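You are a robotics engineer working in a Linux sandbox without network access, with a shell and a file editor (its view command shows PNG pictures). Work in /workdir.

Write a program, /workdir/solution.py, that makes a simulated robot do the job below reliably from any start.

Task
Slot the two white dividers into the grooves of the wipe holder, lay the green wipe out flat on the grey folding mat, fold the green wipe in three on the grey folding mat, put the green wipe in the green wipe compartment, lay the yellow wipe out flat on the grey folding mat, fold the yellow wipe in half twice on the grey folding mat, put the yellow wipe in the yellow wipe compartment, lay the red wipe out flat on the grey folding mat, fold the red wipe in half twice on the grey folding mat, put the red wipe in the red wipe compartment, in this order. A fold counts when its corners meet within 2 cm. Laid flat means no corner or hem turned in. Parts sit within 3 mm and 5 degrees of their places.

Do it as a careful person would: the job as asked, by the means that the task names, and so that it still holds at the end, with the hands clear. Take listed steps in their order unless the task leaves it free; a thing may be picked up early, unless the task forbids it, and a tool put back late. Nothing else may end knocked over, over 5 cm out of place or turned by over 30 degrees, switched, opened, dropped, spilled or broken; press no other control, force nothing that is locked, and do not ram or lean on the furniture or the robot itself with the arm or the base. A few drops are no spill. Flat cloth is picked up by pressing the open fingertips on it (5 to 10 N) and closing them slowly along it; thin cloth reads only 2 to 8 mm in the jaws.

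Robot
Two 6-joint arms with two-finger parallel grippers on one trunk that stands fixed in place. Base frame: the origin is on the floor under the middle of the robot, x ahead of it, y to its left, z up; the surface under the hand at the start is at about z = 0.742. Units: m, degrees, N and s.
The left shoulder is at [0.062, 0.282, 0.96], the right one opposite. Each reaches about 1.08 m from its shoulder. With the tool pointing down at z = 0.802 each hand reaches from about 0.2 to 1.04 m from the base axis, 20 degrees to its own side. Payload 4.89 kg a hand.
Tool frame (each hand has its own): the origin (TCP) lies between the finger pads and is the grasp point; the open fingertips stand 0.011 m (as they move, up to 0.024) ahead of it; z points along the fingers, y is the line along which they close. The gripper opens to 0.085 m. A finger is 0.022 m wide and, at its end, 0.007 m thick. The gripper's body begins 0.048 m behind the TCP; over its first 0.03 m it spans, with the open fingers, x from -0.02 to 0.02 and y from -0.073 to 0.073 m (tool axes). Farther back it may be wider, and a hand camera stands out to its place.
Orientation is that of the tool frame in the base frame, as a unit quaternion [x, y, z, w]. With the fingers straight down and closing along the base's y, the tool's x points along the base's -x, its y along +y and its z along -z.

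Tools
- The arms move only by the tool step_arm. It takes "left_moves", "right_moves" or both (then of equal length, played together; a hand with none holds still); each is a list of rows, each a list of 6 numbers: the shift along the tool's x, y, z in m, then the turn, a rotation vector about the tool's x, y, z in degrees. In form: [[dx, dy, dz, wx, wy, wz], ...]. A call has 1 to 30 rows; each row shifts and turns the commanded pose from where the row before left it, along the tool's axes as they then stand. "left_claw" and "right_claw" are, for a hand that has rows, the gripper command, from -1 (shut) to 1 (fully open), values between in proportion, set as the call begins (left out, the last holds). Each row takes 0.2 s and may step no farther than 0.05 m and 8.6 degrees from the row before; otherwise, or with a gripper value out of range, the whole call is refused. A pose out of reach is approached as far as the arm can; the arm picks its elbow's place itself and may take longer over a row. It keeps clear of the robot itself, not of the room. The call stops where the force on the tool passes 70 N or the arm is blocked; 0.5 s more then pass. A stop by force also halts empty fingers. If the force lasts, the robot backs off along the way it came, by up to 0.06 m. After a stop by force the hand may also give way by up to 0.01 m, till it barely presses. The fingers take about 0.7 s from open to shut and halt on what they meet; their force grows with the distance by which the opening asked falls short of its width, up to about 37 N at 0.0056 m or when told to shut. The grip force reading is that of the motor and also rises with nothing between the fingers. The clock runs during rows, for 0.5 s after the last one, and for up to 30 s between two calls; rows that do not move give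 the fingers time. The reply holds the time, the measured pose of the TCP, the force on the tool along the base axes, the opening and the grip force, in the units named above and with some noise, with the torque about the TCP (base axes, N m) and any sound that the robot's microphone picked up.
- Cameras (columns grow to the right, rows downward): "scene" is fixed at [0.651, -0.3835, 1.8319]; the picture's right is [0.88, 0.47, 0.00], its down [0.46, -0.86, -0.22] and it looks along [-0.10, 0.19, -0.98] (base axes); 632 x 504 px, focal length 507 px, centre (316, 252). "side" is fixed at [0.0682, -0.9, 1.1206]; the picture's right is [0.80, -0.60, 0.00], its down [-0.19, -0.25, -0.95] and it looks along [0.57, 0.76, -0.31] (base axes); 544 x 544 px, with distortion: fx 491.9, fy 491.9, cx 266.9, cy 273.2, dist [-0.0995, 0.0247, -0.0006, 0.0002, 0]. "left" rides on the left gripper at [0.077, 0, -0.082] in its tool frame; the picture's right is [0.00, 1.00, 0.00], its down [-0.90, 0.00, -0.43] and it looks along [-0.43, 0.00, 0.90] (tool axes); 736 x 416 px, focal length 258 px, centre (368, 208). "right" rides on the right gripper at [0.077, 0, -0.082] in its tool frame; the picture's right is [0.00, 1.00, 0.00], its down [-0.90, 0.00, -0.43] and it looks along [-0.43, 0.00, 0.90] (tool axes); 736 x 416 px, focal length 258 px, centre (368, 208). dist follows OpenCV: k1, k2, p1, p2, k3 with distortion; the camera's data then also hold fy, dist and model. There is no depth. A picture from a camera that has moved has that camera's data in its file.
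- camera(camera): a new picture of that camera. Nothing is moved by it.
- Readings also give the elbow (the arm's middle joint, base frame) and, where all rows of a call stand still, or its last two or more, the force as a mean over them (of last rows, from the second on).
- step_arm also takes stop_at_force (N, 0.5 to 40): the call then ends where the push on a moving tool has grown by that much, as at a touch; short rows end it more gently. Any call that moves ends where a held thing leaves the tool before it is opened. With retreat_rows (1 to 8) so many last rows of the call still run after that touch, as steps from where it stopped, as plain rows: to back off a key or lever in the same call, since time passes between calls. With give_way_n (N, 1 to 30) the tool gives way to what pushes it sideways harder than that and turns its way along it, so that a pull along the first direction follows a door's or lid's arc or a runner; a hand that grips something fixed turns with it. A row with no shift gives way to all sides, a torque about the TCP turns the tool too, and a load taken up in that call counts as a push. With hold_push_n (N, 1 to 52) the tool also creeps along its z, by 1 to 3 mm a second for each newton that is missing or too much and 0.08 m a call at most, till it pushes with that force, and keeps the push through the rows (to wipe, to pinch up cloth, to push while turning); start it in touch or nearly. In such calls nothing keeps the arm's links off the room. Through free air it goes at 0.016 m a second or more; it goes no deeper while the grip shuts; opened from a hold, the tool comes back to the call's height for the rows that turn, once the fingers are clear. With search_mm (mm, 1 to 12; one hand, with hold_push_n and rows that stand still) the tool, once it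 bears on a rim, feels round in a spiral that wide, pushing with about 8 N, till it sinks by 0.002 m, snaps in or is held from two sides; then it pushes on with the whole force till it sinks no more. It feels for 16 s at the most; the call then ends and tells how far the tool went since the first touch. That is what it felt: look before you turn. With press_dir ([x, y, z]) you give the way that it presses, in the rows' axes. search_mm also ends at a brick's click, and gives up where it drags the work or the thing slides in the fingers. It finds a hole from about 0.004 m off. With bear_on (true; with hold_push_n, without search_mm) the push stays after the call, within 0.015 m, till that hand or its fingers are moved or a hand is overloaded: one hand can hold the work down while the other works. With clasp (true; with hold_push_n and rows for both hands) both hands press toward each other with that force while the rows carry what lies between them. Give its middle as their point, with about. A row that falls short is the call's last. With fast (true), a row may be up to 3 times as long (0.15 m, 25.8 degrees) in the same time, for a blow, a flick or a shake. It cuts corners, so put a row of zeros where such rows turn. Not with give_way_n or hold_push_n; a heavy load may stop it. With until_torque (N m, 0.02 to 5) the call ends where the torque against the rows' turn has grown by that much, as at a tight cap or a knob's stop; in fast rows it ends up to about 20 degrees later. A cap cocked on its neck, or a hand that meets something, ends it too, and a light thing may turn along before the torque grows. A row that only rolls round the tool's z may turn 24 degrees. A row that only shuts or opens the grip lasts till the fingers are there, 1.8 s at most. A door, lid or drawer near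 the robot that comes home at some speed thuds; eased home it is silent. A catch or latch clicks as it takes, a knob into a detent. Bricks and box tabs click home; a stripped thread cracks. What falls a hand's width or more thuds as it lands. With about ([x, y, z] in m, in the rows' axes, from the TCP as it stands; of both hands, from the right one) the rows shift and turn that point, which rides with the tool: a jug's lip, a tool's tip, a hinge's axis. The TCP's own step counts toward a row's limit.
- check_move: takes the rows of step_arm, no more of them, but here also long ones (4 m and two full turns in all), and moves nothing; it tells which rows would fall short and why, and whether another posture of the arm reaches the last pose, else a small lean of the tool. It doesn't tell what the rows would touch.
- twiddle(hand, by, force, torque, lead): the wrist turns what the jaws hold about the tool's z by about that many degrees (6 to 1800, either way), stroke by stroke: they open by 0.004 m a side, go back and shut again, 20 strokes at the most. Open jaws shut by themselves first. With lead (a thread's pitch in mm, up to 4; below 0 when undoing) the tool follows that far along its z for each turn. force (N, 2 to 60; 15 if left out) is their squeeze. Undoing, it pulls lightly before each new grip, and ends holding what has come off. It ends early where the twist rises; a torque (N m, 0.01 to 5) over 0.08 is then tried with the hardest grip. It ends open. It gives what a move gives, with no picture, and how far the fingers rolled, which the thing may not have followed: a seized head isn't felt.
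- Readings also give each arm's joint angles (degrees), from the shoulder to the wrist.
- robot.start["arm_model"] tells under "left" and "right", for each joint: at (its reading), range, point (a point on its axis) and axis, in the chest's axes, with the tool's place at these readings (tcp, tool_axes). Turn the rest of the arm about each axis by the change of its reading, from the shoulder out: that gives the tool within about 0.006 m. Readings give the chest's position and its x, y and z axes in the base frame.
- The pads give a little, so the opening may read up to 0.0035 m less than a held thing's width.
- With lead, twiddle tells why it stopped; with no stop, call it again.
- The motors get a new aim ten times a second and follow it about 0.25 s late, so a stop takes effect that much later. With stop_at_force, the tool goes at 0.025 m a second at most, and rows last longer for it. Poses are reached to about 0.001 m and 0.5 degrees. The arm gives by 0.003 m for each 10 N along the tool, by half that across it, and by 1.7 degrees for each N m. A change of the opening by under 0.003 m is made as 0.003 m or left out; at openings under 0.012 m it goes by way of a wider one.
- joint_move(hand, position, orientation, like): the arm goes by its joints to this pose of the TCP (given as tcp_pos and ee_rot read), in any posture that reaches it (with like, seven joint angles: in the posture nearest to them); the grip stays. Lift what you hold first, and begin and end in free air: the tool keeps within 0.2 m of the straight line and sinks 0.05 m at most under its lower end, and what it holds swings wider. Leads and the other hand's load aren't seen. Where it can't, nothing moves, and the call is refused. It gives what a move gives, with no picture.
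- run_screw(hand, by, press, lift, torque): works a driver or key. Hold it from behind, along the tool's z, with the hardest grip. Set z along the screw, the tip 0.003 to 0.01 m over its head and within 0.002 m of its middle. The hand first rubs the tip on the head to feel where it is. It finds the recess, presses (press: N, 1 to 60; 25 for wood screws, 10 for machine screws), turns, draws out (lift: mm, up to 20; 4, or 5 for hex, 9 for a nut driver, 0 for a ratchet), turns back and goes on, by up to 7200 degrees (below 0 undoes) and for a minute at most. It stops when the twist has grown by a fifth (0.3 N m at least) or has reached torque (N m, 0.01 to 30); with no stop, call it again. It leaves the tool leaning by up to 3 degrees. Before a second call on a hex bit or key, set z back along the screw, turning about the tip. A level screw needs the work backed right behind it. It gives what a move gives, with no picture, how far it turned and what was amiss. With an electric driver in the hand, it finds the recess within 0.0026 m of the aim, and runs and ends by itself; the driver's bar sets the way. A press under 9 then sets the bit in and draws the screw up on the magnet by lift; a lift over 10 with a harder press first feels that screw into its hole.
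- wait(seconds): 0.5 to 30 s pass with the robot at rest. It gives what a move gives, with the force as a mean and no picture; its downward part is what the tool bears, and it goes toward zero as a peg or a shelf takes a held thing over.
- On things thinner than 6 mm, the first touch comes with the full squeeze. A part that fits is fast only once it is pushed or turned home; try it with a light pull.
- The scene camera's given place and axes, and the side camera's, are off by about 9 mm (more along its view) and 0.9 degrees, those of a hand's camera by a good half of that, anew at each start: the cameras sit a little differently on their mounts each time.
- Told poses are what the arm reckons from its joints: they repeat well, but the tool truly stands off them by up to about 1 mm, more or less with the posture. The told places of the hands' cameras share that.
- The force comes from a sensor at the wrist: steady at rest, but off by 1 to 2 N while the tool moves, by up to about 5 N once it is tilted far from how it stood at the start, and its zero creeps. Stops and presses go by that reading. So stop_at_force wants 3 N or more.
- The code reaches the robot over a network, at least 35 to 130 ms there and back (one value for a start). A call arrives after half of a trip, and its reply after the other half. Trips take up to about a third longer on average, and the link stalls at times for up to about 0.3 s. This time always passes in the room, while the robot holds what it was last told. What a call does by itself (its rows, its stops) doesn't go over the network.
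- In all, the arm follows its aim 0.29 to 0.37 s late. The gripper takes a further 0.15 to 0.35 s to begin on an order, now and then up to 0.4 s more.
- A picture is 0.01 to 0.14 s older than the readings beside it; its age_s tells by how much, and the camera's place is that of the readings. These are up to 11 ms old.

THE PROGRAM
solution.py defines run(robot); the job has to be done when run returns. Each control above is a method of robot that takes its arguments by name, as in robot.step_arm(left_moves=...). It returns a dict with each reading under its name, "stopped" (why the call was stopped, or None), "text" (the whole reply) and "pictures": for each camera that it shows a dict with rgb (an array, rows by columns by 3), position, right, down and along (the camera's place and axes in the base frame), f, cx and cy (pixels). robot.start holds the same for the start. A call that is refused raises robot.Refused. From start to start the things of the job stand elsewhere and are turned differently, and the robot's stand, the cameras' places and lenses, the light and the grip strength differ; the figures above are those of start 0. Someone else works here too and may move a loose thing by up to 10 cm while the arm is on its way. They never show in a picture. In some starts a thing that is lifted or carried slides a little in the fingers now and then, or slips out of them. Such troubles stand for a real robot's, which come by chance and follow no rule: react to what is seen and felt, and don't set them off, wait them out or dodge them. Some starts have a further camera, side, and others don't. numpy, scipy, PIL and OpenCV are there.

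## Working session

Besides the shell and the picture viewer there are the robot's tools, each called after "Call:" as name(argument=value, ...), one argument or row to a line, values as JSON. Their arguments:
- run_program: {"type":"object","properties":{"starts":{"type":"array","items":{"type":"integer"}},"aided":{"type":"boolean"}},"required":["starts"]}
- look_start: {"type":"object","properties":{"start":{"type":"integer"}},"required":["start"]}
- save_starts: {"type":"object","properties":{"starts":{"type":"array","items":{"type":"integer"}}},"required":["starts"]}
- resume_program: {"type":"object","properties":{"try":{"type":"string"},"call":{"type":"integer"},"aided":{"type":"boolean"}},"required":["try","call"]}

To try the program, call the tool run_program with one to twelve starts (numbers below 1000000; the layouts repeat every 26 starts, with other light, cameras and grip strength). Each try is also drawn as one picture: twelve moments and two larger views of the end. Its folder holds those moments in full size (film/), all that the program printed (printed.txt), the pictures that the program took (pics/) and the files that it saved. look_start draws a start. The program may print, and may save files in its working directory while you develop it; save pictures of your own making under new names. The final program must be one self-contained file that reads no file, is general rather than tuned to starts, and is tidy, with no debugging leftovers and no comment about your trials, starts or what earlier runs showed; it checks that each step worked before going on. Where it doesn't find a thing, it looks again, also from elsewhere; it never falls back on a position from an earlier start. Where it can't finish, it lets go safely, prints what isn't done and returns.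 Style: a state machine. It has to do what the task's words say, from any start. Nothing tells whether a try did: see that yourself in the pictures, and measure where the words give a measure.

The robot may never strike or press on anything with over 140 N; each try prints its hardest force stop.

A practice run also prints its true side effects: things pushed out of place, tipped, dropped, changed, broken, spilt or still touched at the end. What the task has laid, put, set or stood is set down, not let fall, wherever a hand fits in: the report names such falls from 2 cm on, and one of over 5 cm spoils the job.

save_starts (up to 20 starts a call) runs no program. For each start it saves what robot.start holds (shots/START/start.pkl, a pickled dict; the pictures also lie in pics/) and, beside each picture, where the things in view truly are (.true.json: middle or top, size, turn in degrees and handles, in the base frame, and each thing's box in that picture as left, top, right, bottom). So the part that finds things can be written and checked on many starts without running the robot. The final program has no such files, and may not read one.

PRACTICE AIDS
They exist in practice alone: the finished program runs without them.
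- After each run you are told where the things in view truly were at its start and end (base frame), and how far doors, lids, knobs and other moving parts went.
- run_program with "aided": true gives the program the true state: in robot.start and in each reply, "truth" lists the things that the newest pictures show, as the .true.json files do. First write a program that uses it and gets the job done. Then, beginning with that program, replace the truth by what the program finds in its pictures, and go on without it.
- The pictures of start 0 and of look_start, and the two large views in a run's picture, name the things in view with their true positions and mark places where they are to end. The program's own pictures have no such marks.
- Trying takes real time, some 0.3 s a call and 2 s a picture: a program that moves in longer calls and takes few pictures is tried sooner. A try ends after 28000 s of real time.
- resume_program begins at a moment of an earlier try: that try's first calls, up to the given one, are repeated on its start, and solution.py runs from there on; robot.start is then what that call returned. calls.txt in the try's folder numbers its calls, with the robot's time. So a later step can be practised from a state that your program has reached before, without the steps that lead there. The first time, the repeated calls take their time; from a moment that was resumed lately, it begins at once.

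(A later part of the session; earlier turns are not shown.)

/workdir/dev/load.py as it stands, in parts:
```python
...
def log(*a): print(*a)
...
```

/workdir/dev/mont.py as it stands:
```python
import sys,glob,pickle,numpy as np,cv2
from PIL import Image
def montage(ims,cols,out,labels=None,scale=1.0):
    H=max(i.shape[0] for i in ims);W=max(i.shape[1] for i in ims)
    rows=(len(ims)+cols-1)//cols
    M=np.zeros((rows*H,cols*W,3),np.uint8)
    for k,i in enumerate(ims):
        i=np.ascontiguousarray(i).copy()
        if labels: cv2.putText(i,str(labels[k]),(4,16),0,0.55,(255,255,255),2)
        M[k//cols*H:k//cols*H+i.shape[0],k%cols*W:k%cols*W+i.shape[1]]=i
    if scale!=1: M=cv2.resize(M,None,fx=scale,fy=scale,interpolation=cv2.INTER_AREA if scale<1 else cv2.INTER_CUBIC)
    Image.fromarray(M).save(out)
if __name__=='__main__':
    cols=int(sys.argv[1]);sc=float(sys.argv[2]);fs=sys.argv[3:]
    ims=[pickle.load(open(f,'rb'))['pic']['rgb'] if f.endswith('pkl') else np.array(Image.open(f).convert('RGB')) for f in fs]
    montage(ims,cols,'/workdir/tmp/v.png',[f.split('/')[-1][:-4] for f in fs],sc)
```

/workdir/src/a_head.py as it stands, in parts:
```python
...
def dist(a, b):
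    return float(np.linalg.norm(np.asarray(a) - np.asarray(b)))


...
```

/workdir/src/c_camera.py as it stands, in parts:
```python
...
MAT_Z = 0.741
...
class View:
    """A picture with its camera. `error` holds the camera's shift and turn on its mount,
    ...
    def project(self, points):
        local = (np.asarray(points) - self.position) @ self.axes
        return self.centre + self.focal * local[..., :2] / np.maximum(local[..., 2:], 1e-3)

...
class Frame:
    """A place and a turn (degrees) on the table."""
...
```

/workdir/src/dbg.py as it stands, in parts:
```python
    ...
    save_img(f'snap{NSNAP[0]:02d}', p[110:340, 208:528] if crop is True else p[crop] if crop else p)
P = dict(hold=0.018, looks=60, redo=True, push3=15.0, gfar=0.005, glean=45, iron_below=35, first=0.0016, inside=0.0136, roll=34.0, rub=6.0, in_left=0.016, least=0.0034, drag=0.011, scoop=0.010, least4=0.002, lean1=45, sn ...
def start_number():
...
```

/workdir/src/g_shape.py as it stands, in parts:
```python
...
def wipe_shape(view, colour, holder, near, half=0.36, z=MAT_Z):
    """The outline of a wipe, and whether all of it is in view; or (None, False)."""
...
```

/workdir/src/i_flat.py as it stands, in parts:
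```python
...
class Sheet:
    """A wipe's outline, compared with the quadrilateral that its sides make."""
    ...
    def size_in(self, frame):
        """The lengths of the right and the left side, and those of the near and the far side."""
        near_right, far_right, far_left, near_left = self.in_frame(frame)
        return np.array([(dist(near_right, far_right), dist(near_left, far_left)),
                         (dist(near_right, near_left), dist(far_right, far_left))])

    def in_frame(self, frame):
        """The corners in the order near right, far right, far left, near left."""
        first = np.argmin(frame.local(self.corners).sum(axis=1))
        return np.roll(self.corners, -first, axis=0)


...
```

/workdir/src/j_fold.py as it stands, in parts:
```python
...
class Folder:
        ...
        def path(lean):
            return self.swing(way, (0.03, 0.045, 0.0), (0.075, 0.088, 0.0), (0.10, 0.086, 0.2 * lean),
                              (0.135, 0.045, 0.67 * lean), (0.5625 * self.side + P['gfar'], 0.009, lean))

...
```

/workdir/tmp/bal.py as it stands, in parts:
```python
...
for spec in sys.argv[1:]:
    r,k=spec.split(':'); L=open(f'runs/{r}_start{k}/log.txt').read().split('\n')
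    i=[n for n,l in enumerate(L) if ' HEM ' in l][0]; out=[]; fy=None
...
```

```bash
cd /workdir && cat src/e_cell.py src/g_shape.py; cat dev/plan.py dev/one.py dev/full.py; grep -h CHECK runs/093_start49/log.txt | cut -c1-330; grep -h -B3 "did not get" runs/093_start49/log.txt | cut -c1-400
```

```text
# ---------------------------------------------------------------- the work cell

TRAVEL_Z = 0.90             # a TCP at this height clears everything on the table


class Cell:
    """The arms and the cameras, with what is known of the holder and the mat."""

    def __init__(self, robot):
        self.robot = robot
        self.arms = Arms(robot)
        self.errors = {name: np.zeros(7) for name in ("scene", *HANDS)}
        self.gains = {name: np.ones(3) for name in self.errors}
        self.holder = self.mat = None

    def look(self, camera):
        reply = self.robot.camera(camera=camera)
        picture = dict(reply["pictures"][camera])
        picture["rgb"] = np.asarray(picture["rgb"], np.float32) * self.gains[camera].astype(np.float32)
        if camera in HANDS:
            picture["opening"] = self.arms.opening(camera)
        view = View(camera, picture, self.errors[camera])
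        dbg_look(self, view, reply)  #DBG
        return view

    def travel(self, goals, opening=FULL_OPENING):
        """Takes empty hands to their goals, by way of a height that is clear."""
        arms = self.arms
        low = {h: arms.aim[h].raised(max(0.0, TRAVEL_Z - 0.04 - arms.aim[h].pos[2])) for h in goals}
        if any(dist(low[h].pos, arms.aim[h].pos) > 0.02 for h in goals):
            arms.move({h: arms.within_reach(h, low[h]) for h in goals}, step=0.1, fast=True)
        paths = {}
        for h, goal in goals.items():
            over = [p.at_height(max(p.pos[2], TRAVEL_Z)) for p in (arms.aim[h], goal)]
            paths[h] = [arms.within_reach(h, p) for p in over] + [goal]
        for _ in range(2):
            arms.move(paths, step=0.13, opening=opening, fast=True)
            if all(dist(arms.measured(h).pos, goals[h].pos) < 0.008 for h in goals):
                return
            paths = goals
        raise StepFailed("a hand did not get to its place")

    def parked(self, hand):
        """A pose beside the mat, out of the other hand's way."""
        middle = self.mat.origin if self.mat else (0.55, 0.0)
        return Pose(np.array([0.48, middle[1] + SIDE[hand] * 0.42, 1.05]))

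    def viewpoint(self, hand, target, height, yaw=0.0, z=MAT_Z):
        """The pose whose camera, `height` above the target, has it in the middle of its clear field."""
        shift = 0.077 - 0.19 * height
        pose = Pose(at(np.asarray(target)[:2] + shift * toward(yaw), z + height - 0.082), yaw)
        return self.arms.within_reach(hand, pose)

    def look_at(self, hand, target, height, yaw=0.0):
        """A picture from above the target, with the other hand out of the way."""
        self.travel({hand: self.viewpoint(hand, target, height, yaw), OTHER[hand]: self.parked(OTHER[hand])})
        return self.look(hand)

    def survey(self):
        """Finds the holder and the mat, and calibrates the cameras on their edges."""
        self.travel({h: self.parked(h) for h in HANDS})
        views = self._first_sight()
        holder, mat = self.holder, self.mat
        rounds = [(mat.origin, 0.45, 0.0, holder.place((-0.03, 0.0)), 0.36, 0.0),
                  (mat.place((0.0, -0.08)), 0.30, -80.0, holder.place((-0.01, -0.08)), 0.24, -90.0),
                  (mat.place((-0.04, 0.06)), 0.26, 60.0, holder.place((-0.01, -0.02)), 0.22, 90.0)]
        for left_target, left_height, left_yaw, right_target, right_height, right_yaw in rounds:
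            self.travel({"left": self.viewpoint("left", left_target, left_height, left_yaw),
                         "right": self.viewpoint("right", right_target, right_height, right_yaw)})
            views += [self.look(h) for h in HANDS]
        holder = find_holder(views[-5]) or holder
        mat = find_mat(views[-6]) or mat
        sightings = []
        for view in views:
            guesses = (self.holder, self.mat) if view.name == "scene" else (holder, mat)
            for marks, guess in zip((HOLDER_MARKS, MAT_MARKS), guesses):
                _, pixels, found = marks.trace(view, guess)
                if found.sum() >= 12:
                    sightings.append((view, marks, pixels, found))
        holder, mat, errors, misfit = adjust(sightings, holder, mat)
        log('survey', holder, mat, {k: (v * 1000).round(1).tolist() for k, v in errors.items()}, misfit, [(v.name[0], int(f.sum())) for v, _, _, f in sightings])  #DBG
        if misfit > 0.001 or not set(HANDS) <= set(errors):
            raise StepFailed("the pictures of the holder and the mat do not agree")
        self.holder, self.mat = holder, mat
        self.errors.update(errors)
        for name in self.gains:
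            self._balance([v.with_error(self.errors[name]) for v in views if v.name == name])

    def _first_sight(self):
        """A rough idea of the holder and the mat: from the scene camera, else from the hands'."""
        views = [self.look("scene")]
        self.holder, self.mat = find_holder(views[0]), find_mat(views[0])
        if self.holder and self.mat:
            return views
        for hand, y in (("right", -0.35), ("right", -0.1), ("left", 0.1), ("left", 0.35)):
            view = self.look_at(hand, (0.6, y), 0.5)
            self.holder, self.mat = self.holder or find_holder(view), self.mat or find_mat(view)
            if self.holder and self.mat:
                return []
        raise StepFailed("the holder or the mat was not found")

    def _balance(self, views):
        """Takes out a camera's colour cast, with the grey mat as the reference."""
        tops = [TopView(view, self.mat.origin, 0.15, cell=0.005) for view in views]
        grey = np.concatenate([top.rgb[top.seen] for top in tops] or [np.zeros((0, 3))])
        if len(grey) > 200:
            grey = np.median(grey, axis=0)
            self.gains[views[0].name] *= grey.mean() / grey * MAT_TINT


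# ---------------------------------------------------------------- the outline of a wipe

WIPE_SIDE = 0.277
FRINGE = 0.003              # an outline runs this far outside the hem
SATURATION = {"green": 0.2, "yellow": 0.36, "red": 0.3}     # the least that each wipe shows


@dataclass
class Corner:
    """A point of an outline where two straight stretches meet."""
    point: np.ndarray
    edges: tuple            # unit vectors along the two stretches, away from the point
    lengths: tuple          # how far each of them stays straight
    angle: float
    blunt: float            # how far the outline stays behind the point


def line_through(points):
    middle = points.mean(axis=0)
    along = np.linalg.svd(points - middle, full_matrices=False)[2][0]
    return middle, along * np.sign(along @ (points[-1] - points[0]))


def meeting(first, second):
    (p, u), (q, v) = first, second
    return p + u * cross(q - p, v) / cross(u, v)


class Shape:
    """The outline of a wipe on the table, anticlockwise, with a point every millimetre."""

    def __init__(self, outline):
        outline = ndimage.gaussian_filter1d(np.asarray(outline, float), 1.5, axis=0, mode="wrap")
        if cv2.contourArea(outline.astype(np.float32), oriented=True) < 0:
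            outline = outline[::-1]
        loop = np.vstack([outline, outline[:1]])
        run = np.r_[0.0, np.cumsum(np.linalg.norm(np.diff(loop, axis=0), axis=1))]
        steps = np.arange(0.0, run[-1], 0.001)
        self.points = np.c_[np.interp(steps, run, loop[:, 0]), np.interp(steps, run, loop[:, 1])]
        self._millimetres = (1000 * self.points).astype(np.float32)
        moments = cv2.moments(self._millimetres)
        self.area = moments["m00"] * 1e-6
        self.middle = np.array([moments["m10"], moments["m01"]]) / moments["m00"] / 1000

    def depth(self, point):
        """How far the point is inside the outline; below zero it is outside."""
        return cv2.pointPolygonTest(self._millimetres, tuple(1000.0 * np.asarray(point[:2])), True) / 1000

    def stretch(self, index, first, last):
        """The points from `first` to `last` millimetres on from a point; negative counts backward."""
        way = 1 if last >= first else -1
        return self.points[(index + np.arange(first, last + way, way)) % len(self.points)]

    def inward(self, index, span=12):
        ends = self.stretch(index, -span, span)
        return perp(unit(ends[-1] - ends[0]))

    def corners(self):
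        before = self.points - np.roll(self.points, 20, axis=0)
        after = np.roll(self.points, -20, axis=0) - self.points
        bend = np.degrees(np.arctan2(cross(before.T, after.T), (before * after).sum(axis=1)))
        peaks = np.flatnonzero((bend > 35) & (bend == ndimage.maximum_filter1d(bend, 41, mode="wrap")))
        corners = []
        for index in peaks:
            lines = [line_through(self.stretch(index, 10 * way, 50 * way)) for way in (1, -1)]
            angle = np.degrees(np.arccos(np.clip(lines[0][1] @ lines[1][1], -1, 1)))
            if 25 < angle < 140:
                point = meeting(*lines)
                reaches = [self._straight(index, way, point) for way in (1, -1)]
                corners.append(Corner(point, tuple(line[1] for line in lines), tuple(reaches), angle, -self.depth(point)))
        return corners

    def frame_corners(self):
        """The corners, anticlockwise, of the quadrilateral that the middle parts of four sides make."""
        corners = cv2.boxPoints(cv2.minAreaRect(self._millimetres)) / 1000.0
        if cross(corners[1] - corners[0], corners[2] - corners[1]) < 0:
            corners = corners[::-1]
        for band in (0.03, 0.012):
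            lines = []
            for a, b in zip(corners, np.roll(corners, -1, axis=0)):
                along, aside = (self.points - a) @ unit(b - a) / dist(a, b), cross(unit(b - a), (self.points - a).T)
                chosen = np.flatnonzero((np.abs(along - 0.5) < 0.36) & (np.abs(aside) < band))
                lines.append(line_through(self.points[chosen]) if len(chosen) > 20 else (a, unit(b - a)))
            corners = np.array([meeting(lines[k - 1], lines[k]) for k in range(4)])
        return corners

    def _straight(self, index, way, start):
        length = 0.0
        for last in range(30, 300, 5):
            points = self.stretch(index, 8 * way, last * way)
            sway = cross(unit(points[-1] - start), (points - start).T)
            if np.abs(sway).max() > 0.004 + 0.02 * last / 1000:
                break
            length = dist(points[-1], start)
        return length


def wipe_mask(top, colour):
    smooth = cv2.GaussianBlur(top.rgb, (0, 0), 0.001 / top.cell)
    return colour_mask(smooth, colour, SATURATION[colour]) & top.seen


def wipe_shape(view, colour, holder, near, half=0.36, z=MAT_Z):
    """The outline of a wipe, and whether all of it is in view; or (None, False)."""
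    top = TopView(view, near, half, z, cell=CELL if half < 0.4 else 2 * CELL)
    speck = 0.0021 / top.cell
    mask = opened(closed(opened(wipe_mask(top, colour), speck), 2 * speck), speck)
    label = top.covered_by(Frame(holder.place(LABELS[colour]), holder.turn), np.add(LABEL_HALF, 0.012))
    for outline in outlines(mask)[:3]:
        if (filled(outline, mask.shape) & ~label).sum() * top.cell ** 2 > 0.003:
            border = grown(~np.pad(top.seen, 1), 3)[1:-1, 1:-1]
            cut = border[outline[:, 1].astype(int), outline[:, 0].astype(int)].mean()
            return Shape(top.to_table(outline)), cut < 0.01
    return None, False


def has_moved(view, colour, shape):
    """Whether a close picture shows bare ground where the wipe was."""
    top = TopView(view, shape.middle, 0.25, cell=0.003)
    inside = ~grown(~filled(top.to_pixels(shape.points), top.seen.shape), 5) & ~grown(~top.seen, 6)
    inside &= np.linalg.norm(top.grid[..., :2] - view.position[:2], axis=-1) < 0.16
    bare = inside & ~wipe_mask(top, colour)
    log('moved?', int(inside.sum()), int(bare.sum()))  #DBG
    return bare.sum() > max(60, 0.15 * inside.sum())


def hem_between_fingers(view, colour, point, ahead):
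    """How far ahead of the point the cloth begins, in a picture from a hand that stands on it."""
    steps = np.arange(-0.006, 0.012, 0.0005)
    grid = point + steps[:, None, None] * ahead + np.linspace(-0.010, 0.010, 11)[:, None] * perp(ahead)
    cloth = colour_mask(view.sample(view.rgb, lifted(grid, MAT_Z + 0.001)), colour, SATURATION[colour]).mean(axis=1) > 0.5
    return float(steps[np.argmax(cloth)]) if cloth.any() else 0.0
A, B = {}, dict(roll=28.0, inside=0.0142, first=-0.0008)
PLAN = {41:(['red'],A), 48:(['red'],B), 9:(['red'],A), 35:(['red'],B), 27:(['red'],A), 22:(['red'],A), 23:(['yellow'],A), 5:(['red'],B), 24:(['red'],B), 15:(['red'],A), 49:(['yellow'],B), 1:(['red'],B)}

class OneJob(Job):
    def next_thing(self):
        self.slots = []
        P['colour'] = self.colours[0] if self.colours else None
        return Job.next_thing(self)
def run(robot):
    k = start_number()
    P['redo'] = False; LIMITS[State.INSPECT_WIPE] = (7, State.INSPECT_WIPE)
    job = OneJob(robot)
    job.colours, extra = PLAN[k]
    P.update(extra)
    job.run()
run = guarded(run)
_cf = Job.check_fold
def _check(self):
    s = _cf(self)
    return State.DONE if s is State.INSPECT_WIPE and self.folds else s
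Job.check_fold = _check
P['redo'] = False; LIMITS[State.INSPECT_WIPE] = (18, State.INSPECT_WIPE)
_next = Job.next_thing
def _nt(self):
    P['colour'] = self.colours[0] if self.colours else None
    return _next(self)
Job.next_thing = _nt
run = guarded(run)
[   76] CHECK 0.2 ['stopped', 'text', 'every row is in reach', 'truth', 'pictures'] every row is in reach
[  131] CHECK 0.4 ['stopped', 'text', 'left hand would fall short', 'right hand would fall short', 'truth', 'pictures'] left hand would fall short: row 4 (row 4: the arm would meet the other arm; short by 0.035 m and 1.0 degrees; another posture of the arm reaches the last pose)
[  137] CHECK 0.3 ['stopped', 'text', 'every row is in reach', 'truth', 'pictures'] every row is in reach
[  197] CHECK 0.2 ['stopped', 'text', 'every row is in reach', 'truth', 'pictures'] every row is in reach
[  258] CHECK 0.2 ['stopped', 'text', 'every row is in reach', 'truth', 'pictures'] every row is in reach
[  131] STATE SPREAD ['yellow'] 66
[  133]   t=70.0 (4.3s, real 2.1) l [0.4207, -0.1492, 0.9262] e118 F[0.1, 0.3, 0.1] o0.0392 r [0.6129, -0.2145, 0.9156] e111 F[0.6, 0.5, 0.5] o0.0388 {'fast': True}  ['left hand out of reach, approached as far as the arm can: row 9 (row 9: the arm would meet the other arm; short by 0.03 m and 1.0 degrees)', 'right hand out of reach, approached as far as the arm can: row 9 (row 9: the arm would mee
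[  134]   t=70.8 (0.8s, real 0.9) l [0.4192, -0.1499, 0.9162] e107 F[0.1, -0.2, 0.3] o0.0392 r [0.6129, -0.2145, 0.9155] e111 F[0.6, 0.7, 0.5] o0.0388 {'fast': True}  ['left hand out of reach, approached as far as the arm can: row 1 (row 1: the arm would meet the other arm; short by 0.107 m and 1.0 degrees)', 'right hand out of reach, approached as far as the arm can: row 1 (row 1: the arm would m
[  134] FAILED a hand did not get to its place
```

```bash
cd /workdir && sed -i 's/first=0.0016, inside=0.0136, roll=34.0, rub=6.0/first=0.004, inside=0.016, roll=24.0, rub=5.0/' src/dbg.py && cat dev/stage2.py && ls runs | grep -E '^09[23]' | tr '\n' ' ' && python3 dev/stage2.py 092 $(ls runs | grep '^092_start' | sed 's/092_start//') | cut -c1-220
```

```text
# per fold-2: corner offsets per stage, in the order top(outer,left) inner-left inner-right bottom(outer,right); u = away from fold 2, v = toward hems
import re,sys,numpy as np
for k in sys.argv[2:]:
    L=open(f'runs/{sys.argv[1]}_start{k}/log.txt').read().split('\n'); st=[]; order=None
    for l in L:
        m=re.search(r'TRUE (look0|look1|pinched|look2|STOWED) ([yr]) \S+ ((?:-?\d+,-?\d+,-?\d+ ?){4})|(HANG) high( \S+)? ((?:-?\d+,-?\d+,-?\d+ ?){4})',l)
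        if not m: continue
        tag=m.group(1) or 'hang'; c=np.array([[int(x) for x in p.split(',')] for p in (m.group(3) or m.group(6)).split()])
        if tag=='look0':
            near=np.argsort(c[:,0])[:2]; far=np.argsort(c[:,0])[2:]
            order=[near[np.argmax(c[near,1])],far[np.argmax(c[far,1])],far[np.argmin(c[far,1])],near[np.argmin(c[near,1])]]; st=[]; continue
        c=c[order]
        if tag=='look1' or (tag=='pinched' and st and st[-1][0]=='look1'):
            mid=c[:,1].mean(); u=np.abs(c[:,1]-mid); v=-c[:,0]
        elif tag=='hang':
            if not st or st[-1][0]!='pinched' or len(st)>2: continue
            u,v=-c[:,2],-c[:,1]
        elif tag=='pinched': continue
        else: u,v=-c[:,0],-c[:,1]
        st.append((tag,u-u.mean(),v-v.mean()))
        if tag in('STOWED',): 
            print(k.rjust(3),' | '.join('%s u%s v%s'%(t[0]+t[-1],','.join('%.0f'%x for x in u),','.join('%.0f'%x for x in v)) for t,u,v in st)); st=[]
    if len(st)>2: print(k.rjust(3),' | '.join('%s u%s v%s'%(t[0]+t[-1],','.join('%.0f'%x for x in u),','.join('%.0f'%x for x in v)) for t,u,v in st))
092_start10 092_start15 092_start19 092_start22 092_start23 092_start24 092_start27 092_start35 092_start41 092_start48 092_start5 092_start9 093_start1 093_start15 093_start22 093_start23 093_start24 093_start27 093_start35 093_start41 093_start48 093_start49 093_start5 093_start9  15 l1 u-2,2,1,-1 v-2,0,2,0 | pd u-10,10,3,-3 v-6,-5,9,3 | hg u-12,8,-2,8 v-6,5,16,-15 | l2 u-6,4,-14,16 v-6,2,15,-12 | SD u-17,-9,16,10 v-2,4,2,-4
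 22 l1 u-0,0,-2,2 v3,-11,5,4 | pd u-4,4,0,-0 v-6,-6,10,2 | hg u-0,10,-0,-9 v-5,-7,13,-0 | l2 u2,8,-2,-8 v-4,-9,8,6 | SD u-3,8,3,-8 v-3,-5,5,3
 23 l1 u-4,4,0,0 v-0,2,-0,-0 | pd u-8,8,4,-4 v-2,-0,2,0 | hg u-5,15,2,-13 v-7,6,1,0 | l2 u-2,14,-2,-10 v3,9,-7,-5 | SD u-9,10,9,-11 v3,5,-7,-1
 24 l1 u2,-2,2,-2 v-1,1,0,0 | pd u0,-0,4,-4 v0,3,4,-8 | hg u-1,2,4,-6 v-18,8,11,-0 | l2 u2,2,4,-8 v-6,4,6,-6 | SD u1,3,4,-8 v-2,4,5,-6
 27 l1 u-2,2,-1,1 v-3,2,1,1 | pd u-4,4,1,-1 v-3,4,2,-2 | hg u-8,6,6,-4 v-2,6,-2,-2 | l2 u-5,7,6,-8 v-1,6,-3,-2 | SD u-2,6,4,-8 v-6,4,-0,2
 35 l1 u0,0,0,-0 v-1,0,0,1 | pd u-2,2,1,-1 v-1,2,0,-2 | hg u-6,6,4,-3 v-2,-0,3,-0 | l2 u-1,4,1,-4 v-2,0,1,0 | SD u2,5,1,-7 v-6,0,2,4
 41 l1 u-2,2,2,-2 v-2,0,2,0 | pd u-4,4,2,-2 v-6,4,2,-0 | hg u-8,6,6,-5 v1,10,-6,-4 | l2 u-2,6,4,-8 v-0,8,-6,-1 | SD u-2,5,4,-7 v-5,6,-0,-0
 48 l1 u2,-2,2,-2 v-1,-1,1,0 | pd u-1,1,3,-3 v-8,-2,6,4 | hg u-1,1,5,-4 v-3,2,3,-2 | l2 u2,0,2,-6 v-4,4,2,-4 | SD u4,2,2,-8 v-6,2,4,2
  5 l1 u-2,2,-1,1 v-4,3,3,-2 | pd u-2,2,-1,1 v-6,2,4,-2 | hg u-12,6,7,-1 v5,2,-2,-6 | l2 u-4,4,4,-4 v-3,3,-0,1 | SD u-3,5,3,-6 v-8,0,2,4
  9 l1 u0,0,0,0 v-2,0,1,0 | pd u-3,3,2,-2 v-6,0,7,-1 | hg u-2,1,6,-5 v-14,0,12,2 | l2 u0,0,1,-1 v-12,2,12,-2 | SD u-27,55,-12,-15 v65,-20,-107,61
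```

```bash
cd /workdir && grep -l LOW2 runs/*/log.txt | tr '\n' ' '; cat dev/pick.py; cat dev/load.py; sed -n 1,40p tmp/hem.py
```

```text
runs/083_start1/log.txt runs/083_start14/log.txt runs/083_start15/log.txt runs/083_start22/log.txt runs/083_start23/log.txt runs/083_start24/log.txt runs/083_start5/log.txt runs/083_start9/log.txt runs/087_start1/log.txt runs/087_start15/log.txt runs/087_start22/log.txt runs/087_start24/log.txt runs/087_start9/log.txt runs/088_start22/log.txt runs/088_start27/log.txt runs/088_start35/log.txt runs/088_start41/log.txt runs/088_start48/log.txt runs/088_start9/log.txt runs/092_start15/log.txt runs/092_start22/log.txt runs/092_start23/log.txt runs/092_start24/log.txt runs/092_start27/log.txt runs/092_start35/log.txt runs/092_start41/log.txt runs/092_start48/log.txt runs/092_start5/log.txt runs/092_start9/log.txt """top views of the looks that precede TRUE lines matching a pattern: python3 dev/pick.py RUN 'look2 g' half cols scale starts..."""
import sys,re,glob
sys.path.insert(0,'/workdir/dev')
from load import *
run,pat,half,cols,scale=sys.argv[1],sys.argv[2],float(sys.argv[3]),int(sys.argv[4]),float(sys.argv[5])
ims=[]; nmax=int(os.environ.get('N',99))
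for k in sys.argv[6:]:
    n=0
    for l in open(f'runs/{run}_start{k}/log.txt'):
        m=re.search(r' look (\d+) (\w+)',l)
        if m: f=f'runs/{run}_start{k}/look{int(m.group(1)):03d}_{m.group(2)}.pkl'
        m=re.search(r'TRUE ('+pat+')',l)
        if m and n<nmax:
            n+=1
            d=pickle.load(open(f,'rb')); p=d['pic']; p['rgb']=p['rgb'].astype(np.float32)*d['gains'].astype(np.float32); v=View(d['name'],p,d['error'])
            c={'g':'green','y':'yellow','r':'red'}[re.search(r'TRUE \S+ (.)',l).group(1)]; t=d['truth'][c+' wipe']
            top=TopView(v,np.array(t['centre'][:2]),half,cell=0.001/scale)
            im=np.clip(top.rgb*float(os.environ.get('G',1.3)),0,255).astype(np.uint8)[...,::-1].copy()
            if not os.environ.get('NOMARK'):
                for q in t['own_corners']:
                    u=top.to_pixels(v.on_plane(v.project(np.array(q)),MAT_Z)); cv2.circle(im,(int(u[0]),int(u[1])),2,(255,0,255),-1)
            im=np.ascontiguousarray(np.rot90(im.transpose(1,0,2),2))
            cv2.putText(im,f'{k} {m.group(1)} #{f[-13:-9].strip("k_")}',(3,12),0,0.4,(255,255,255),1); ims.append(im)
while len(ims)%cols: ims.append(np.zeros_like(ims[0]))
cv2.imwrite('tmp/v.png',np.vstack([np.hstack(ims[i:i+cols]) for i in range(0,len(ims),cols)]))
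import sys,pickle,glob,json,os
sys.path.insert(0,'/workdir/dev')
from mont import montage
for f in ['a_head','dbg']+[os.path.basename(p)[:-3] for p in sorted(glob.glob('/workdir/src/[b-z]_*.py'))]:
    exec(compile(open(f'/workdir/src/{f}.py').read(),f,'exec'))
def log(*a): print(*a)
def start_truth(i):
    T={}
    for c in ('scene','left','right'):
        for t in json.load(open(f'/workdir/shots/{i}/pics/000_{c}.true.json'))['things']: T.setdefault(t['name'],t)
    return T
exec(open('dev/load.py').read())
import re
def view_of(d):
    pic=dict(d['pic']); pic['rgb']=np.asarray(pic['rgb'],np.float32)*np.asarray(d['gains'],np.float32)
    return View(d['name'],pic,d['error'])
ims=[]
for k in sys.argv[2:]:
    L=open(f'runs/{sys.argv[1]}_start{k}/log.txt').read()
    m=re.search(r'TENT right (\d+) \d+ \[(\S+), (\S+), (\S+), 25',L); n=int(m.group(1)); mid=np.array([float(m.group(2)),float(m.group(3))]); yaw=float(m.group(4))
    col='red' if 'red' in L else 'yellow'
    row=[]
    for j in (n-2,n-1,n):
        d=pickle.load(open(glob.glob(f'runs/{sys.argv[1]}_start{k}/look{j:03d}_*.pkl')[0],'rb')); v=view_of(d)
        near=mid-0.013*toward(yaw)
        top=TopView(v,near,0.045,MAT_Z+0.002,0.00035); im=np.clip(top.rgb*1.4,0,255).astype(np.uint8)[:,70:-50,::-1].copy()
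        for dx in (0,0.010): 
            u=top.to_pixels(near+(dx,0))-(70,0); cv2.line(im,(int(u[0]),0),(int(u[0]),25),(255,255,255),1);cv2.line(im,(int(u[0]),118),(int(u[0]),138),(255,255,255),1)
        cv2.putText(im,k,(3,250),0,0.4,(255,255,255),1)
        row.append(im)
    ims.append(np.hstack(row))
while len(ims)%3: ims.append(np.zeros_like(ims[0]))
cv2.imwrite('tmp/v.png',np.vstack([np.hstack(ims[i:i+3]) for i in range(0,len(ims),3)]))
```

```bash
cd /workdir && cat src/c_camera.py; sed -n 1,75p src/d_survey.py
```

```text
# ---------------------------------------------------------------- cameras

MAT_Z = 0.741
CELL = 0.001                # metres per pixel of a top view
FINGER_SHADE = np.array([(0, 416), (0, 400), (175, 325), (250, 247), (292, 247), (292, 300), (262, 380),
                         (474, 380), (444, 300), (444, 247), (492, 247), (565, 325), (736, 400), (736, 416)])


class View:
    """A picture with its camera. `error` holds the camera's shift and turn on its mount,
    in its own axes, and the share by which its focal length is off."""

    def __init__(self, name, picture, error):
        self.name, self.picture, self.rgb = name, picture, np.asarray(picture["rgb"])
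        told = np.column_stack([picture[k] for k in ("right", "down", "along")])
        self.axes = told @ Rotation.from_rotvec(error[3:6]).as_matrix()
        self.position = np.asarray(picture["position"]) + told @ error[:3]
        self.centre = np.array([picture["cx"], picture["cy"]]) - 0.5
        self.focal = picture["f"] * (1 + error[6])

    def with_error(self, error):
        return View(self.name, self.picture, error)

    def project(self, points):
        local = (np.asarray(points) - self.position) @ self.axes
        return self.centre + self.focal * local[..., :2] / np.maximum(local[..., 2:], 1e-3)

    def rays(self, pixels):
        flat = (np.asarray(pixels, float) - self.centre) / self.focal
        return np.concatenate([flat, np.ones_like(flat[..., :1])], axis=-1) @ self.axes.T

    def on_plane(self, pixels, z):
        rays = self.rays(pixels)
        return self.position + rays * (np.asarray(z)[..., None] - self.position[2]) / rays[..., 2:]

    def clear(self):
        """1 where the picture shows the room, 0 where the hand's own fingers are."""
        mask = np.ones(self.rgb.shape[:2], np.float32)
        if self.name in HANDS:
            cv2.fillPoly(mask, [FINGER_SHADE.astype(np.int32)], 0.0)
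            if self.picture.get("opening", FULL_OPENING) < 0.08:
                mask[228:, 250:492] = 0.0
        return mask

    def sample(self, image, points):
        pixels = self.project(points).astype(np.float32)
        return cv2.remap(np.asarray(image, np.float32), pixels[..., 0], pixels[..., 1], cv2.INTER_LINEAR)


@dataclass(frozen=True)
class Frame:
    """A place and a turn (degrees) on the table."""
    origin: np.ndarray
    turn: float = 0.0

    def direction(self, local):
        local = np.asarray(local, float)
        return local[..., :1] * toward(self.turn) + local[..., 1:2] * toward(self.turn + 90)

    def place(self, local):
        return self.origin + self.direction(local)

    def local(self, points):
        shift = np.asarray(points)[..., :2] - self.origin
        return np.stack([shift @ toward(self.turn), shift @ toward(self.turn + 90)], axis=-1)


class TopView:
    """A picture redrawn as seen from straight above; columns run along x and rows along y."""

    def __init__(self, view, middle, half, z=MAT_Z, cell=CELL):
        self.view, self.cell = view, cell
        self.corner = np.asarray(middle, float)[:2] - half
        steps = np.arange(int(2 * half / cell)) * cell
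        x, y = np.meshgrid(self.corner[0] + steps, self.corner[1] + steps)
        self.grid = np.dstack([x, y, np.full_like(x, z)])
        self.rgb = view.sample(view.rgb, self.grid)
        self.seen = view.sample(view.clear(), self.grid) > 0.99

    def to_table(self, pixels):
        return self.corner + np.asarray(pixels, float) * self.cell

    def to_pixels(self, points):
        return (np.asarray(points)[..., :2] - self.corner) / self.cell

    def covered_by(self, frame, half_size):
        return np.all(np.abs(frame.local(self.grid)) <= half_size, axis=-1)


def lifted(points, z):
    points = np.asarray(points, float)
    return np.concatenate([points, np.full_like(points[..., :1], z)], axis=-1)


def rectangle(middle, half_size):
    return np.asarray(middle) + np.array([(-1, -1), (1, -1), (1, 1), (-1, 1)]) * np.asarray(half_size)


def find_edges(view, image, points, outward, z, reach, contrast):
    """Looks along `outward` from each point for a rise of the image; gives the pixels and which were found."""
    steps = np.linspace(-reach, reach, 2 * int(reach / 0.0004) + 1)
    lines = lifted(points[:, None] + outward[:, None] * steps[:, None], z)
    profile = view.sample(image, lines)
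    slope = ndimage.gaussian_filter1d(profile, 2.5, axis=1, order=1, mode="nearest")
    best = np.clip(slope.argmax(axis=1), 1, len(steps) - 2)
    rows = np.arange(len(points))
    before, peak, after = (slope[rows, best + k] for k in (-1, 0, 1))
    offset = steps[best] + (steps[1] - steps[0]) * 0.5 * (after - before) / np.maximum(2 * peak - before - after, 1e-6)
    rise = profile[rows, np.minimum(best + 6, len(steps) - 1)] - profile[rows, np.maximum(best - 6, 0)]
    found = (view.sample(view.clear(), lines).min(axis=1) > 0.99) & (rise > contrast) & (np.abs(offset) < reach)
    return view.project(lifted(points + outward * offset[:, None], z)), found


# ---------------------------------------------------------------- the holder and the mat

# The holder's frame has its origin where the line of the grooves crosses the middle wall.
FLOOR_Z = 0.7445
RIM_Z = 0.780
LABELS = {"red": (-0.091, -0.086), "yellow": (-0.091, 0.086), "green": (0.071, 0.0)}
LABEL_HALF = (0.030, 0.055)
COMPARTMENT_HALF = {"red": (0.084, 0.084), "yellow": (0.084, 0.084), "green": (0.064, 0.170)}
HOLDER_MIDDLE = (-0.020, 0.0)
HOLDER_HALF = (0.159, 0.174)
MAT_HALF = (0.170, 0.185)
MAT_TINT = (0.975, 0.995, 1.03)
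HUES = {"red": (-25.0, 17.0), "yellow": (38.0, 70.0), "green": (80.0, 175.0), "wood": (19.0, 38.0)}
CAMERA_DOUBT = {"scene": [0.007] * 3 + [0.012] * 3 + [0.01], "hand": [0.003] * 3 + [0.006] * 3 + [0.008]}


def hue_and_saturation(rgb):
    hsv = cv2.cvtColor(np.asarray(rgb, np.float32), cv2.COLOR_RGB2HSV)
    return wrap(hsv[..., 0]), hsv[..., 1]


def colour_mask(rgb, colour, least_saturation=0.24):
    hue, saturation = hue_and_saturation(rgb)
    low, high = HUES[colour]
    return (hue > low) & (hue < high) & (saturation > least_saturation) & (rgb.max(axis=-1) > 12)


def disc(radius):
    return cv2.getStructuringElement(cv2.MORPH_ELLIPSE, (2 * int(radius) + 1,) * 2)


def opened(mask, radius):
    return cv2.morphologyEx(mask.astype(np.uint8), cv2.MORPH_OPEN, disc(radius)) > 0


def closed(mask, radius):
    return cv2.morphologyEx(mask.astype(np.uint8), cv2.MORPH_CLOSE, disc(radius)) > 0


def grown(mask, radius):
    return cv2.dilate(mask.astype(np.uint8), disc(radius)) > 0


def outlines(mask):
    found, _ = cv2.findContours(mask.astype(np.uint8), cv2.RETR_EXTERNAL, cv2.CHAIN_APPROX_NONE)
    return sorted((c[:, 0].astype(np.float32) for c in found), key=cv2.contourArea, reverse=True)


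def filled(outline, shape):
    return cv2.fillPoly(np.zeros(shape, np.uint8), [np.round(outline).astype(np.int32)], 1) > 0


def whole_table(view, z=MAT_Z, cell=0.002):
    return TopView(view, (0.7, 0.0), 0.8, z, cell)


def find_holder(view):
    """The holder, from at least two of its coloured labels on their white sheets; or None."""
    top = whole_table(view, FLOOR_Z)
    _, saturation = hue_and_saturation(top.rgb)
    pale = (saturation < 0.25) & (top.rgb.min(axis=2) > 1.15 * np.median(top.rgb.mean(axis=2)[top.seen]))
    seen = {}
    for colour in LABELS:
        for outline in outlines(closed(opened(colour_mask(top.rgb, colour, 0.3), 1), 2))[:8]:
            middle, size, _ = cv2.minAreaRect(outline)
            label = filled(outline, pale.shape)
            fits = np.allclose(sorted(size), 2 * np.array(LABEL_HALF) / top.cell, rtol=0.2)
            if fits and pale[grown(label, 4) & ~grown(label, 2)].mean() > 0.5:
                seen[colour] = top.to_table(middle)
    if len(seen) < 2:
        return None
    model, found = np.array([LABELS[c] for c in seen]), np.array(list(seen.values()))
    a, b = model - model.mean(axis=0), found - found.mean(axis=0)
    turn = np.degrees(np.arctan2(cross(a.T, b.T).sum(), (a * b).sum()))
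```

```bash
cd /workdir && cat > tmp/low.py <<'E'
exec(open('dev/load.py').read())
import re
def view_of(d):
    pic=dict(d['pic']); pic['rgb']=np.asarray(pic['rgb'],np.float32)*np.asarray(d['gains'],np.float32)
    return View(d['name'],pic,d['error'])
ims=[]
for a in sys.argv[1:]:
    r,k=a.split(':')
    L=open(f'runs/{r}_start{k}/log.txt').read()
    m=re.search(r'look (\d+) right\n[^\n]*LOW2',L)
    if not m: continue
    d=pickle.load(open(f'runs/{r}_start{k}/look{int(m.group(1)):03d}_right.pkl','rb')); v=view_of(d)
    col='red' if 'red' in L else 'yellow'
    c=np.array(d['truth'][col+' wipe']['own_corners']); px=v.project(c); m=px.mean(0).astype(int)
    x0,y0=m[0]-110,m[1]-90
    im=v.rgb[max(y0,0):y0+130,x0:x0+220]
    im=cv2.resize(np.clip(im*(200/np.percentile(im.max(axis=2),95)),0,255).astype(np.uint8)[...,::-1],None,fx=2.2,fy=2.2,interpolation=cv2.INTER_CUBIC)
    for q in px: cv2.circle(im,(int((q[0]-x0+.5)*2.2),int((q[1]-y0+.5)*2.2)),2,(255,0,255),-1)
    sp=1000*np.linalg.norm(c[:,None,:2]-c[None,:,:2],axis=-1).max()
    cv2.putText(im,f'{a} {sp:.0f}',(3,14),0,0.5,(255,255,255),1); ims.append(im)
while len(ims)%3: ims.append(np.zeros_like(ims[0]))
cv2.imwrite('tmp/v.png',np.vstack([np.hstack(ims[i:i+3]) for i in range(0,len(ims),3)]))
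E
python3 tmp/low.py 092:15 092:22 092:23 092:24 092:27 092:35 092:41 092:48 092:9
```

```text
(no output)
```

View /workdir/tmp/v.png

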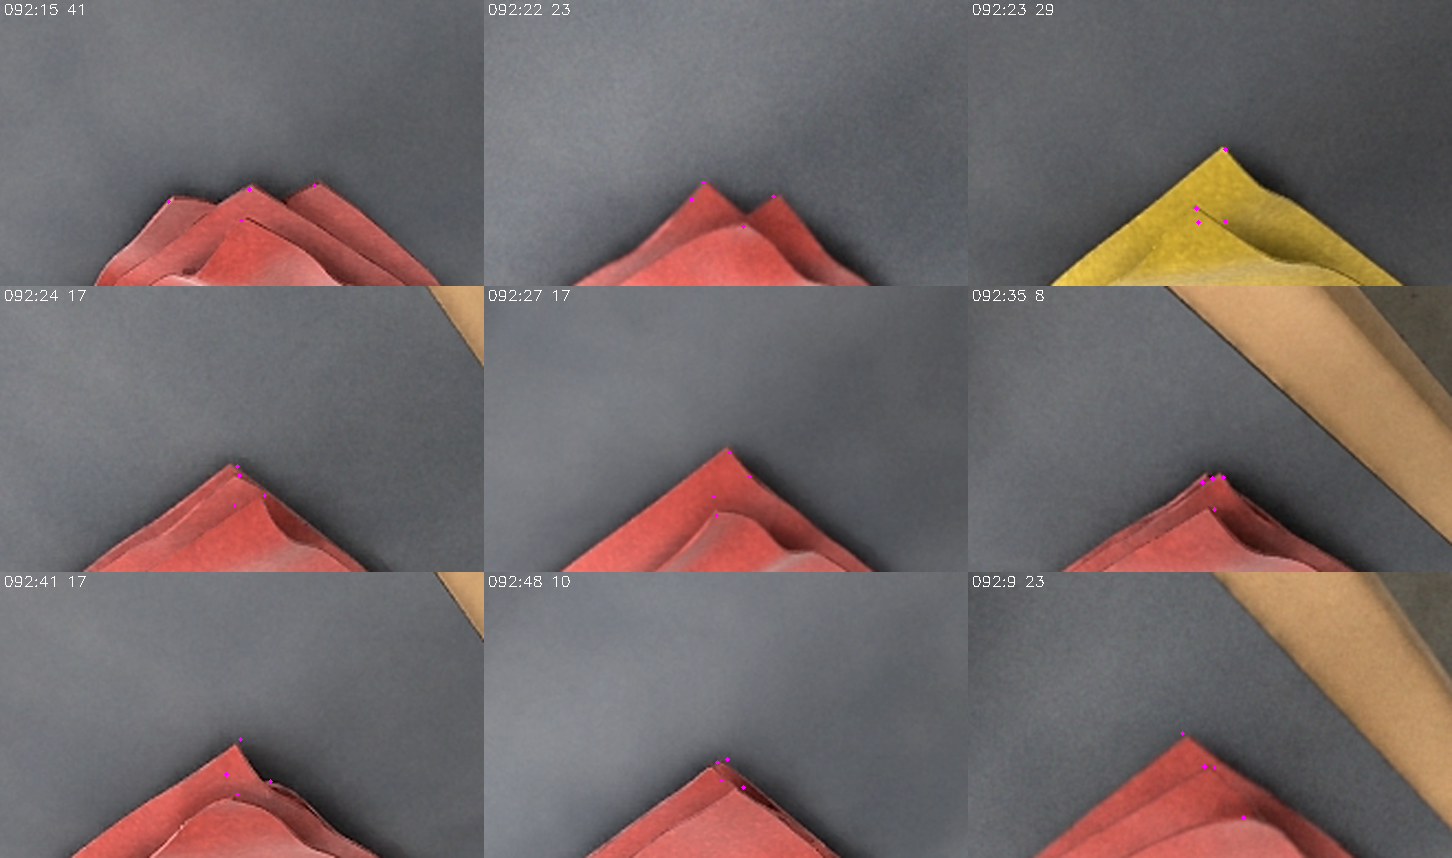

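```bash
cd /workdir && cat > dev/sq.py <<'E'
"""collects the top pictures of folded squares with the true corners -> tmp/sq.pkl"""
exec(open('/workdir/dev/load.py').read())
import re
out=[]
for f in sorted(glob.glob('runs/*/log.txt')):
    r=int(f[5:8])
    if r<int(sys.argv[1]): continue
    last=None; side=None; order=None
    for l in open(f):
        m=re.search(r' look (\d+) (\w+)',l)
        if m: last=f'{os.path.dirname(f)}/look{int(m.group(1)):03d}_{m.group(2)}.pkl'
        m=re.search(r'TRUE (look0|look1|look2|STOWED) ([yrg]) ',l)
        if m and last:
            if m.group(1)=='look0': flat=last; continue
            try: out.append(dict(run=f[5:-8],tag=m.group(1),colour={'y':'yellow','r':'red','g':'green'}[m.group(2)],file=last,flat=flat))
            except NameError: pass
pickle.dump(out,open('tmp/sq.pkl','wb'))
print(Counter((o['tag'],o['colour'][0]=='g') for o in out))
E
python3 dev/sq.py 76
cat > tmp/sq2.py <<'E'
exec(open('/workdir/dev/load.py').read())
def view_of(d):
    pic=dict(d['pic']); pic['rgb']=np.asarray(pic['rgb'],np.float32)*np.asarray(d['gains'],np.float32)
    return View(d['name'],pic,d['error'])
rows=[]
for o in pickle.load(open('tmp/sq.pkl','rb')):
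    if o['tag']!='look2' or o['colour']=='green' or int(o['run'][:3])<83: continue
    d=pickle.load(open(o['file'],'rb')); v=view_of(d); mat=Frame(*d['mat']); holder=Frame(*d['holder'])
    c=np.array(d['truth'][o['colour']+' wipe']['own_corners'])
    sp=1000*np.linalg.norm(c[:,None,:2]-c[None,:,:2],axis=-1).max()
    f=pickle.load(open(o['flat'],'rb')); c0=np.array(f['truth'][o['colour']+' wipe']['own_corners']); side=np.median([dist(c0[i],c0[i-1]) for i in range(4)])
    shape,whole=wipe_shape(v,o['colour'],holder,mat.origin,z=MAT_Z+0.004)
    if not whole: continue
    s=Sheet(shape); nr,fr,fl,nl=s.in_frame(mat)
    e=1000*(s.size_in(mat)-side/2)
    rows.append((sp,o['run'],e.ravel().round(),(1000*s.missing).round(),(1000*s.dents).round(),round(1e6*shape.area**.5/1000-500*side,1),round(1000*side)))
for r in sorted(rows,key=lambda r:r[0]): print('%3.0f'%r[0],*r[1:])
E
python3 tmp/sq2.py
```

```text
Counter({('look1', False): 70, ('look2', False): 51, ('STOWED', False): 34, ('look1', True): 4, ('STOWED', True): 4})
  8 092_start35 [10.  7.  7.  3.] [ 2.  7. 11.  4.] [0. 1. 3. 1.] 5.6 277
  8 088_start48 [5. 2. 6. 0.] [3. 6. 3. 2.] [1. 1. 1. 1.] 3.1 273
  9 091_start22 [8. 9. 5. 7.] [3. 7. 1. 3.] [1. 0. 1. 1.] 6.8 268
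 10 092_start48 [5. 5. 4. 6.] [ 0.  3.  4. 10.] [0. 0. 0. 1.] 4.4 271
 10 092_start5 [12.  1.  5.  7.] [ 1.  2.  8. 13.] [1. 0. 3. 4.] 5.2 270
 11 088_start22 [12.  7. 11.  2.] [4. 5. 8. 3.] [1. 1. 1. 1.] 7.3 266
 12 085_start22 [0. 9. 6. 3.] [3. 2. 2. 3.] [1. 1. 1. 1.] 4.6 269
 14 093_start1 [6. 8. 7. 7.] [ 3.  8. 12.  9.] [1. 1. 4. 1.] 5.6 274
 16 093_start5 [7. 9. 8. 4.] [ 5.  1.  7. 11.] [1. 1. 2. 4.] 5.8 274
 17 092_start41 [ 7. 10.  3.  6.] [3. 1. 8. 6.] [1. 1. 1. 1.] 5.9 273
 17 092_start24 [4. 4. 8. 1.] [2. 2. 6. 5.] [2. 1. 1. 1.] 4.2 275
 17 092_start27 [10.  5. 11.  2.] [ 3.  8. 10.  9.] [0. 2. 2. 1.] 5.7 274
 20 087_start22 [22.  1. 17. -1.] [ 4. 16.  5.  9.] [1. 2. 1. 1.] 8.3 269
 21 087_start15 [19.  3. 11.  1.] [ 3. 10.  4. 12.] [1. 0. 1. 3.] 7.1 269
 22 088_start9 [11.  7.  4. 12.] [ 1.  3.  6. 11.] [1. 1. 2. 1.] 8.0 268
 22 093_start35 [12. 10. 16. -2.] [6. 4. 6. 3.] [2. 1. 2. 1.] 8.2 273
 23 087_start24 [ 8.  5. 12.  0.] [ 3.  5.  4. 12.] [1. 1. 1. 3.] 5.1 269
 23 092_start22 [12.  5. 18.  3.] [14. 11.  1.  6.] [0. 1. 2. 2.] 8.2 270
 23 092_start9 [ 4. 11. 17. -0.] [14.  3. 13.  7.] [2. 1. 1. 3.] 6.0 271
 23 087_start9 [ 8.  4. 12. -5.] [10.  5. 10.  6.] [2. 1. 4. 1.] 3.5 275
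 23 093_start24 [ 7. -2. 16.  2.] [ 4. 15. 11.  6.] [1. 1. 1. 1.] 4.0 276
 26 093_start27 [ 6.  4.  9. -1.] [8. 2. 5. 4.] [1. 1. 1. 4.] 3.7 275
 26 093_start22 [26.  3.  9.  3.] [ 8. 12.  6.  3.] [3. 0. 1. 2.] 8.6 273
 26 093_start15 [24.  1.  5.  2.] [11. 13.  4.  3.] [2. 2. 1. 0.] 6.2 274
 27 093_start9 [ 5.  6. 10.  4.] [ 1. 18. -1.  5.] [1. 0. 2. 1.] 4.8 271
 29 092_start23 [13.  5. 12.  0.] [ 9.  3. 16.  4.] [1. 4. 2. 7.] 5.8 273
 30 083_start9 [33.  1.  7. 16.] [ 9. 11. 13.  4.] [4. 1. 4. 2.] 11.7 269
 35 093_start23 [26.  6. 11.  7.] [10. 11.  5.  7.] [5. 1. 4. 1.] 10.3 270
 41 092_start15 [-3. -0.  9.  1.] [16. 10.  8.  8.] [7. 1. 1. 4.] -0.5 273
 53 088_start41 [ 0. 11.  8. -1.] [3. 6. 6. 4.] [0. 1. 6. 3.] 4.0 273
 57 087_start1 [11. 13. 24. -3.] [ 8.  5.  5. 11.] [1. 5. 4. 5.] 9.3 273
 70 088_start35 [57. 13. 32.  4.] [49.  7.  1. -0.] [20.  0.  2. 26.] 20.3 271
 82 090_start22 [64. 14. 34.  0.] [55.  8.  3.  4.] [25.  1.  2. 32.] 19.5 268
 98 083_start23 [67. 16. 41. -3.] [65.  7.  4.  9.] [35.  1.  3. 39.] 19.3 273
110 089_start22 [46. 33. 30. 14.] [43.  4. 14. 21.] [16.  1.  7. 29.] 23.6 268
114 083_start5 [65. 30. 40.  5.] [56.  7.  2. 17.] [27.  0.  1. 51.] 22.8 269
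116 083_start1 [67. 20. 28. 23.] [61.  9. 21. 20.] [31.  2. 16. 42.] 19.3 274
125 084_start22 [76. 24. 51.  3.] [72. 12.  2. 15.] [40.  2.  1. 58.] 22.7 269
148 083_start24 [-22.  93.  99.  11.] [52.  1.  4. 13.] [20.  0.  2. 23.] 27.1 272
153 083_start15 [ 9. 64. 71. 20.] [46.  4.  8. 18.] [18.  1.  3. 23.] 24.8 271
154 088_start27 [-3. 38. 54. 88.] [16.  4. 17. 67.] [10.  2. 42. 49.] 26.6 270
171 083_start22 [ 5. 30. 61. 83.] [10.  8. 20. 67.] [ 4.  4. 43. 49.] 27.5 272
172 083_start14 [76. 24. 61. 46.] [20. 68.  9. 34.] [61. 36. 11. 28.] 31.1 272
```

```bash
cd /workdir && cat dev/tents.py && python3 dev/tents.py 092 l 2 4 2.2 35 5 48 24 22 23 9 41
```

```text
"""python3 dev/tents.py RUN hand fold(1|2) cols scale starts"""
import sys,re,pickle,glob,cv2,numpy as np
run,hand,fold,cols,sc=sys.argv[1],sys.argv[2],sys.argv[3],int(sys.argv[4]),float(sys.argv[5]); ims=[]
for k in sys.argv[6:]:
    for l in open(f'runs/{run}_start{k}/log.txt'):
        m=re.search(r'TENT (\w+) (\d+) (\d+) \[.*, (\S+)\]',l)
        if m and m.group(1)[0] in hand and (float(m.group(4))!=0)==(fold=='2'):
            d=pickle.load(open(glob.glob(f'runs/{run}_start{k}/look{int(m.group(2)):03d}_*.pkl')[0],'rb'))
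            im=np.ascontiguousarray(np.clip(d['pic']['rgb'][185:295,298:438,::-1]*1.4,0,255)).astype(np.uint8)
            im=cv2.resize(im,None,fx=sc,fy=sc,interpolation=cv2.INTER_CUBIC); cv2.putText(im,f'{k}{m.group(1)[0]} o{m.group(3)}',(3,12),0,0.4,(255,255,255),1); ims.append(im)
while len(ims)%cols: ims.append(np.zeros_like(ims[0]))
cv2.imwrite('tmp/v.png',np.vstack([np.hstack(ims[i:i+cols]) for i in range(0,len(ims),cols)]))
```

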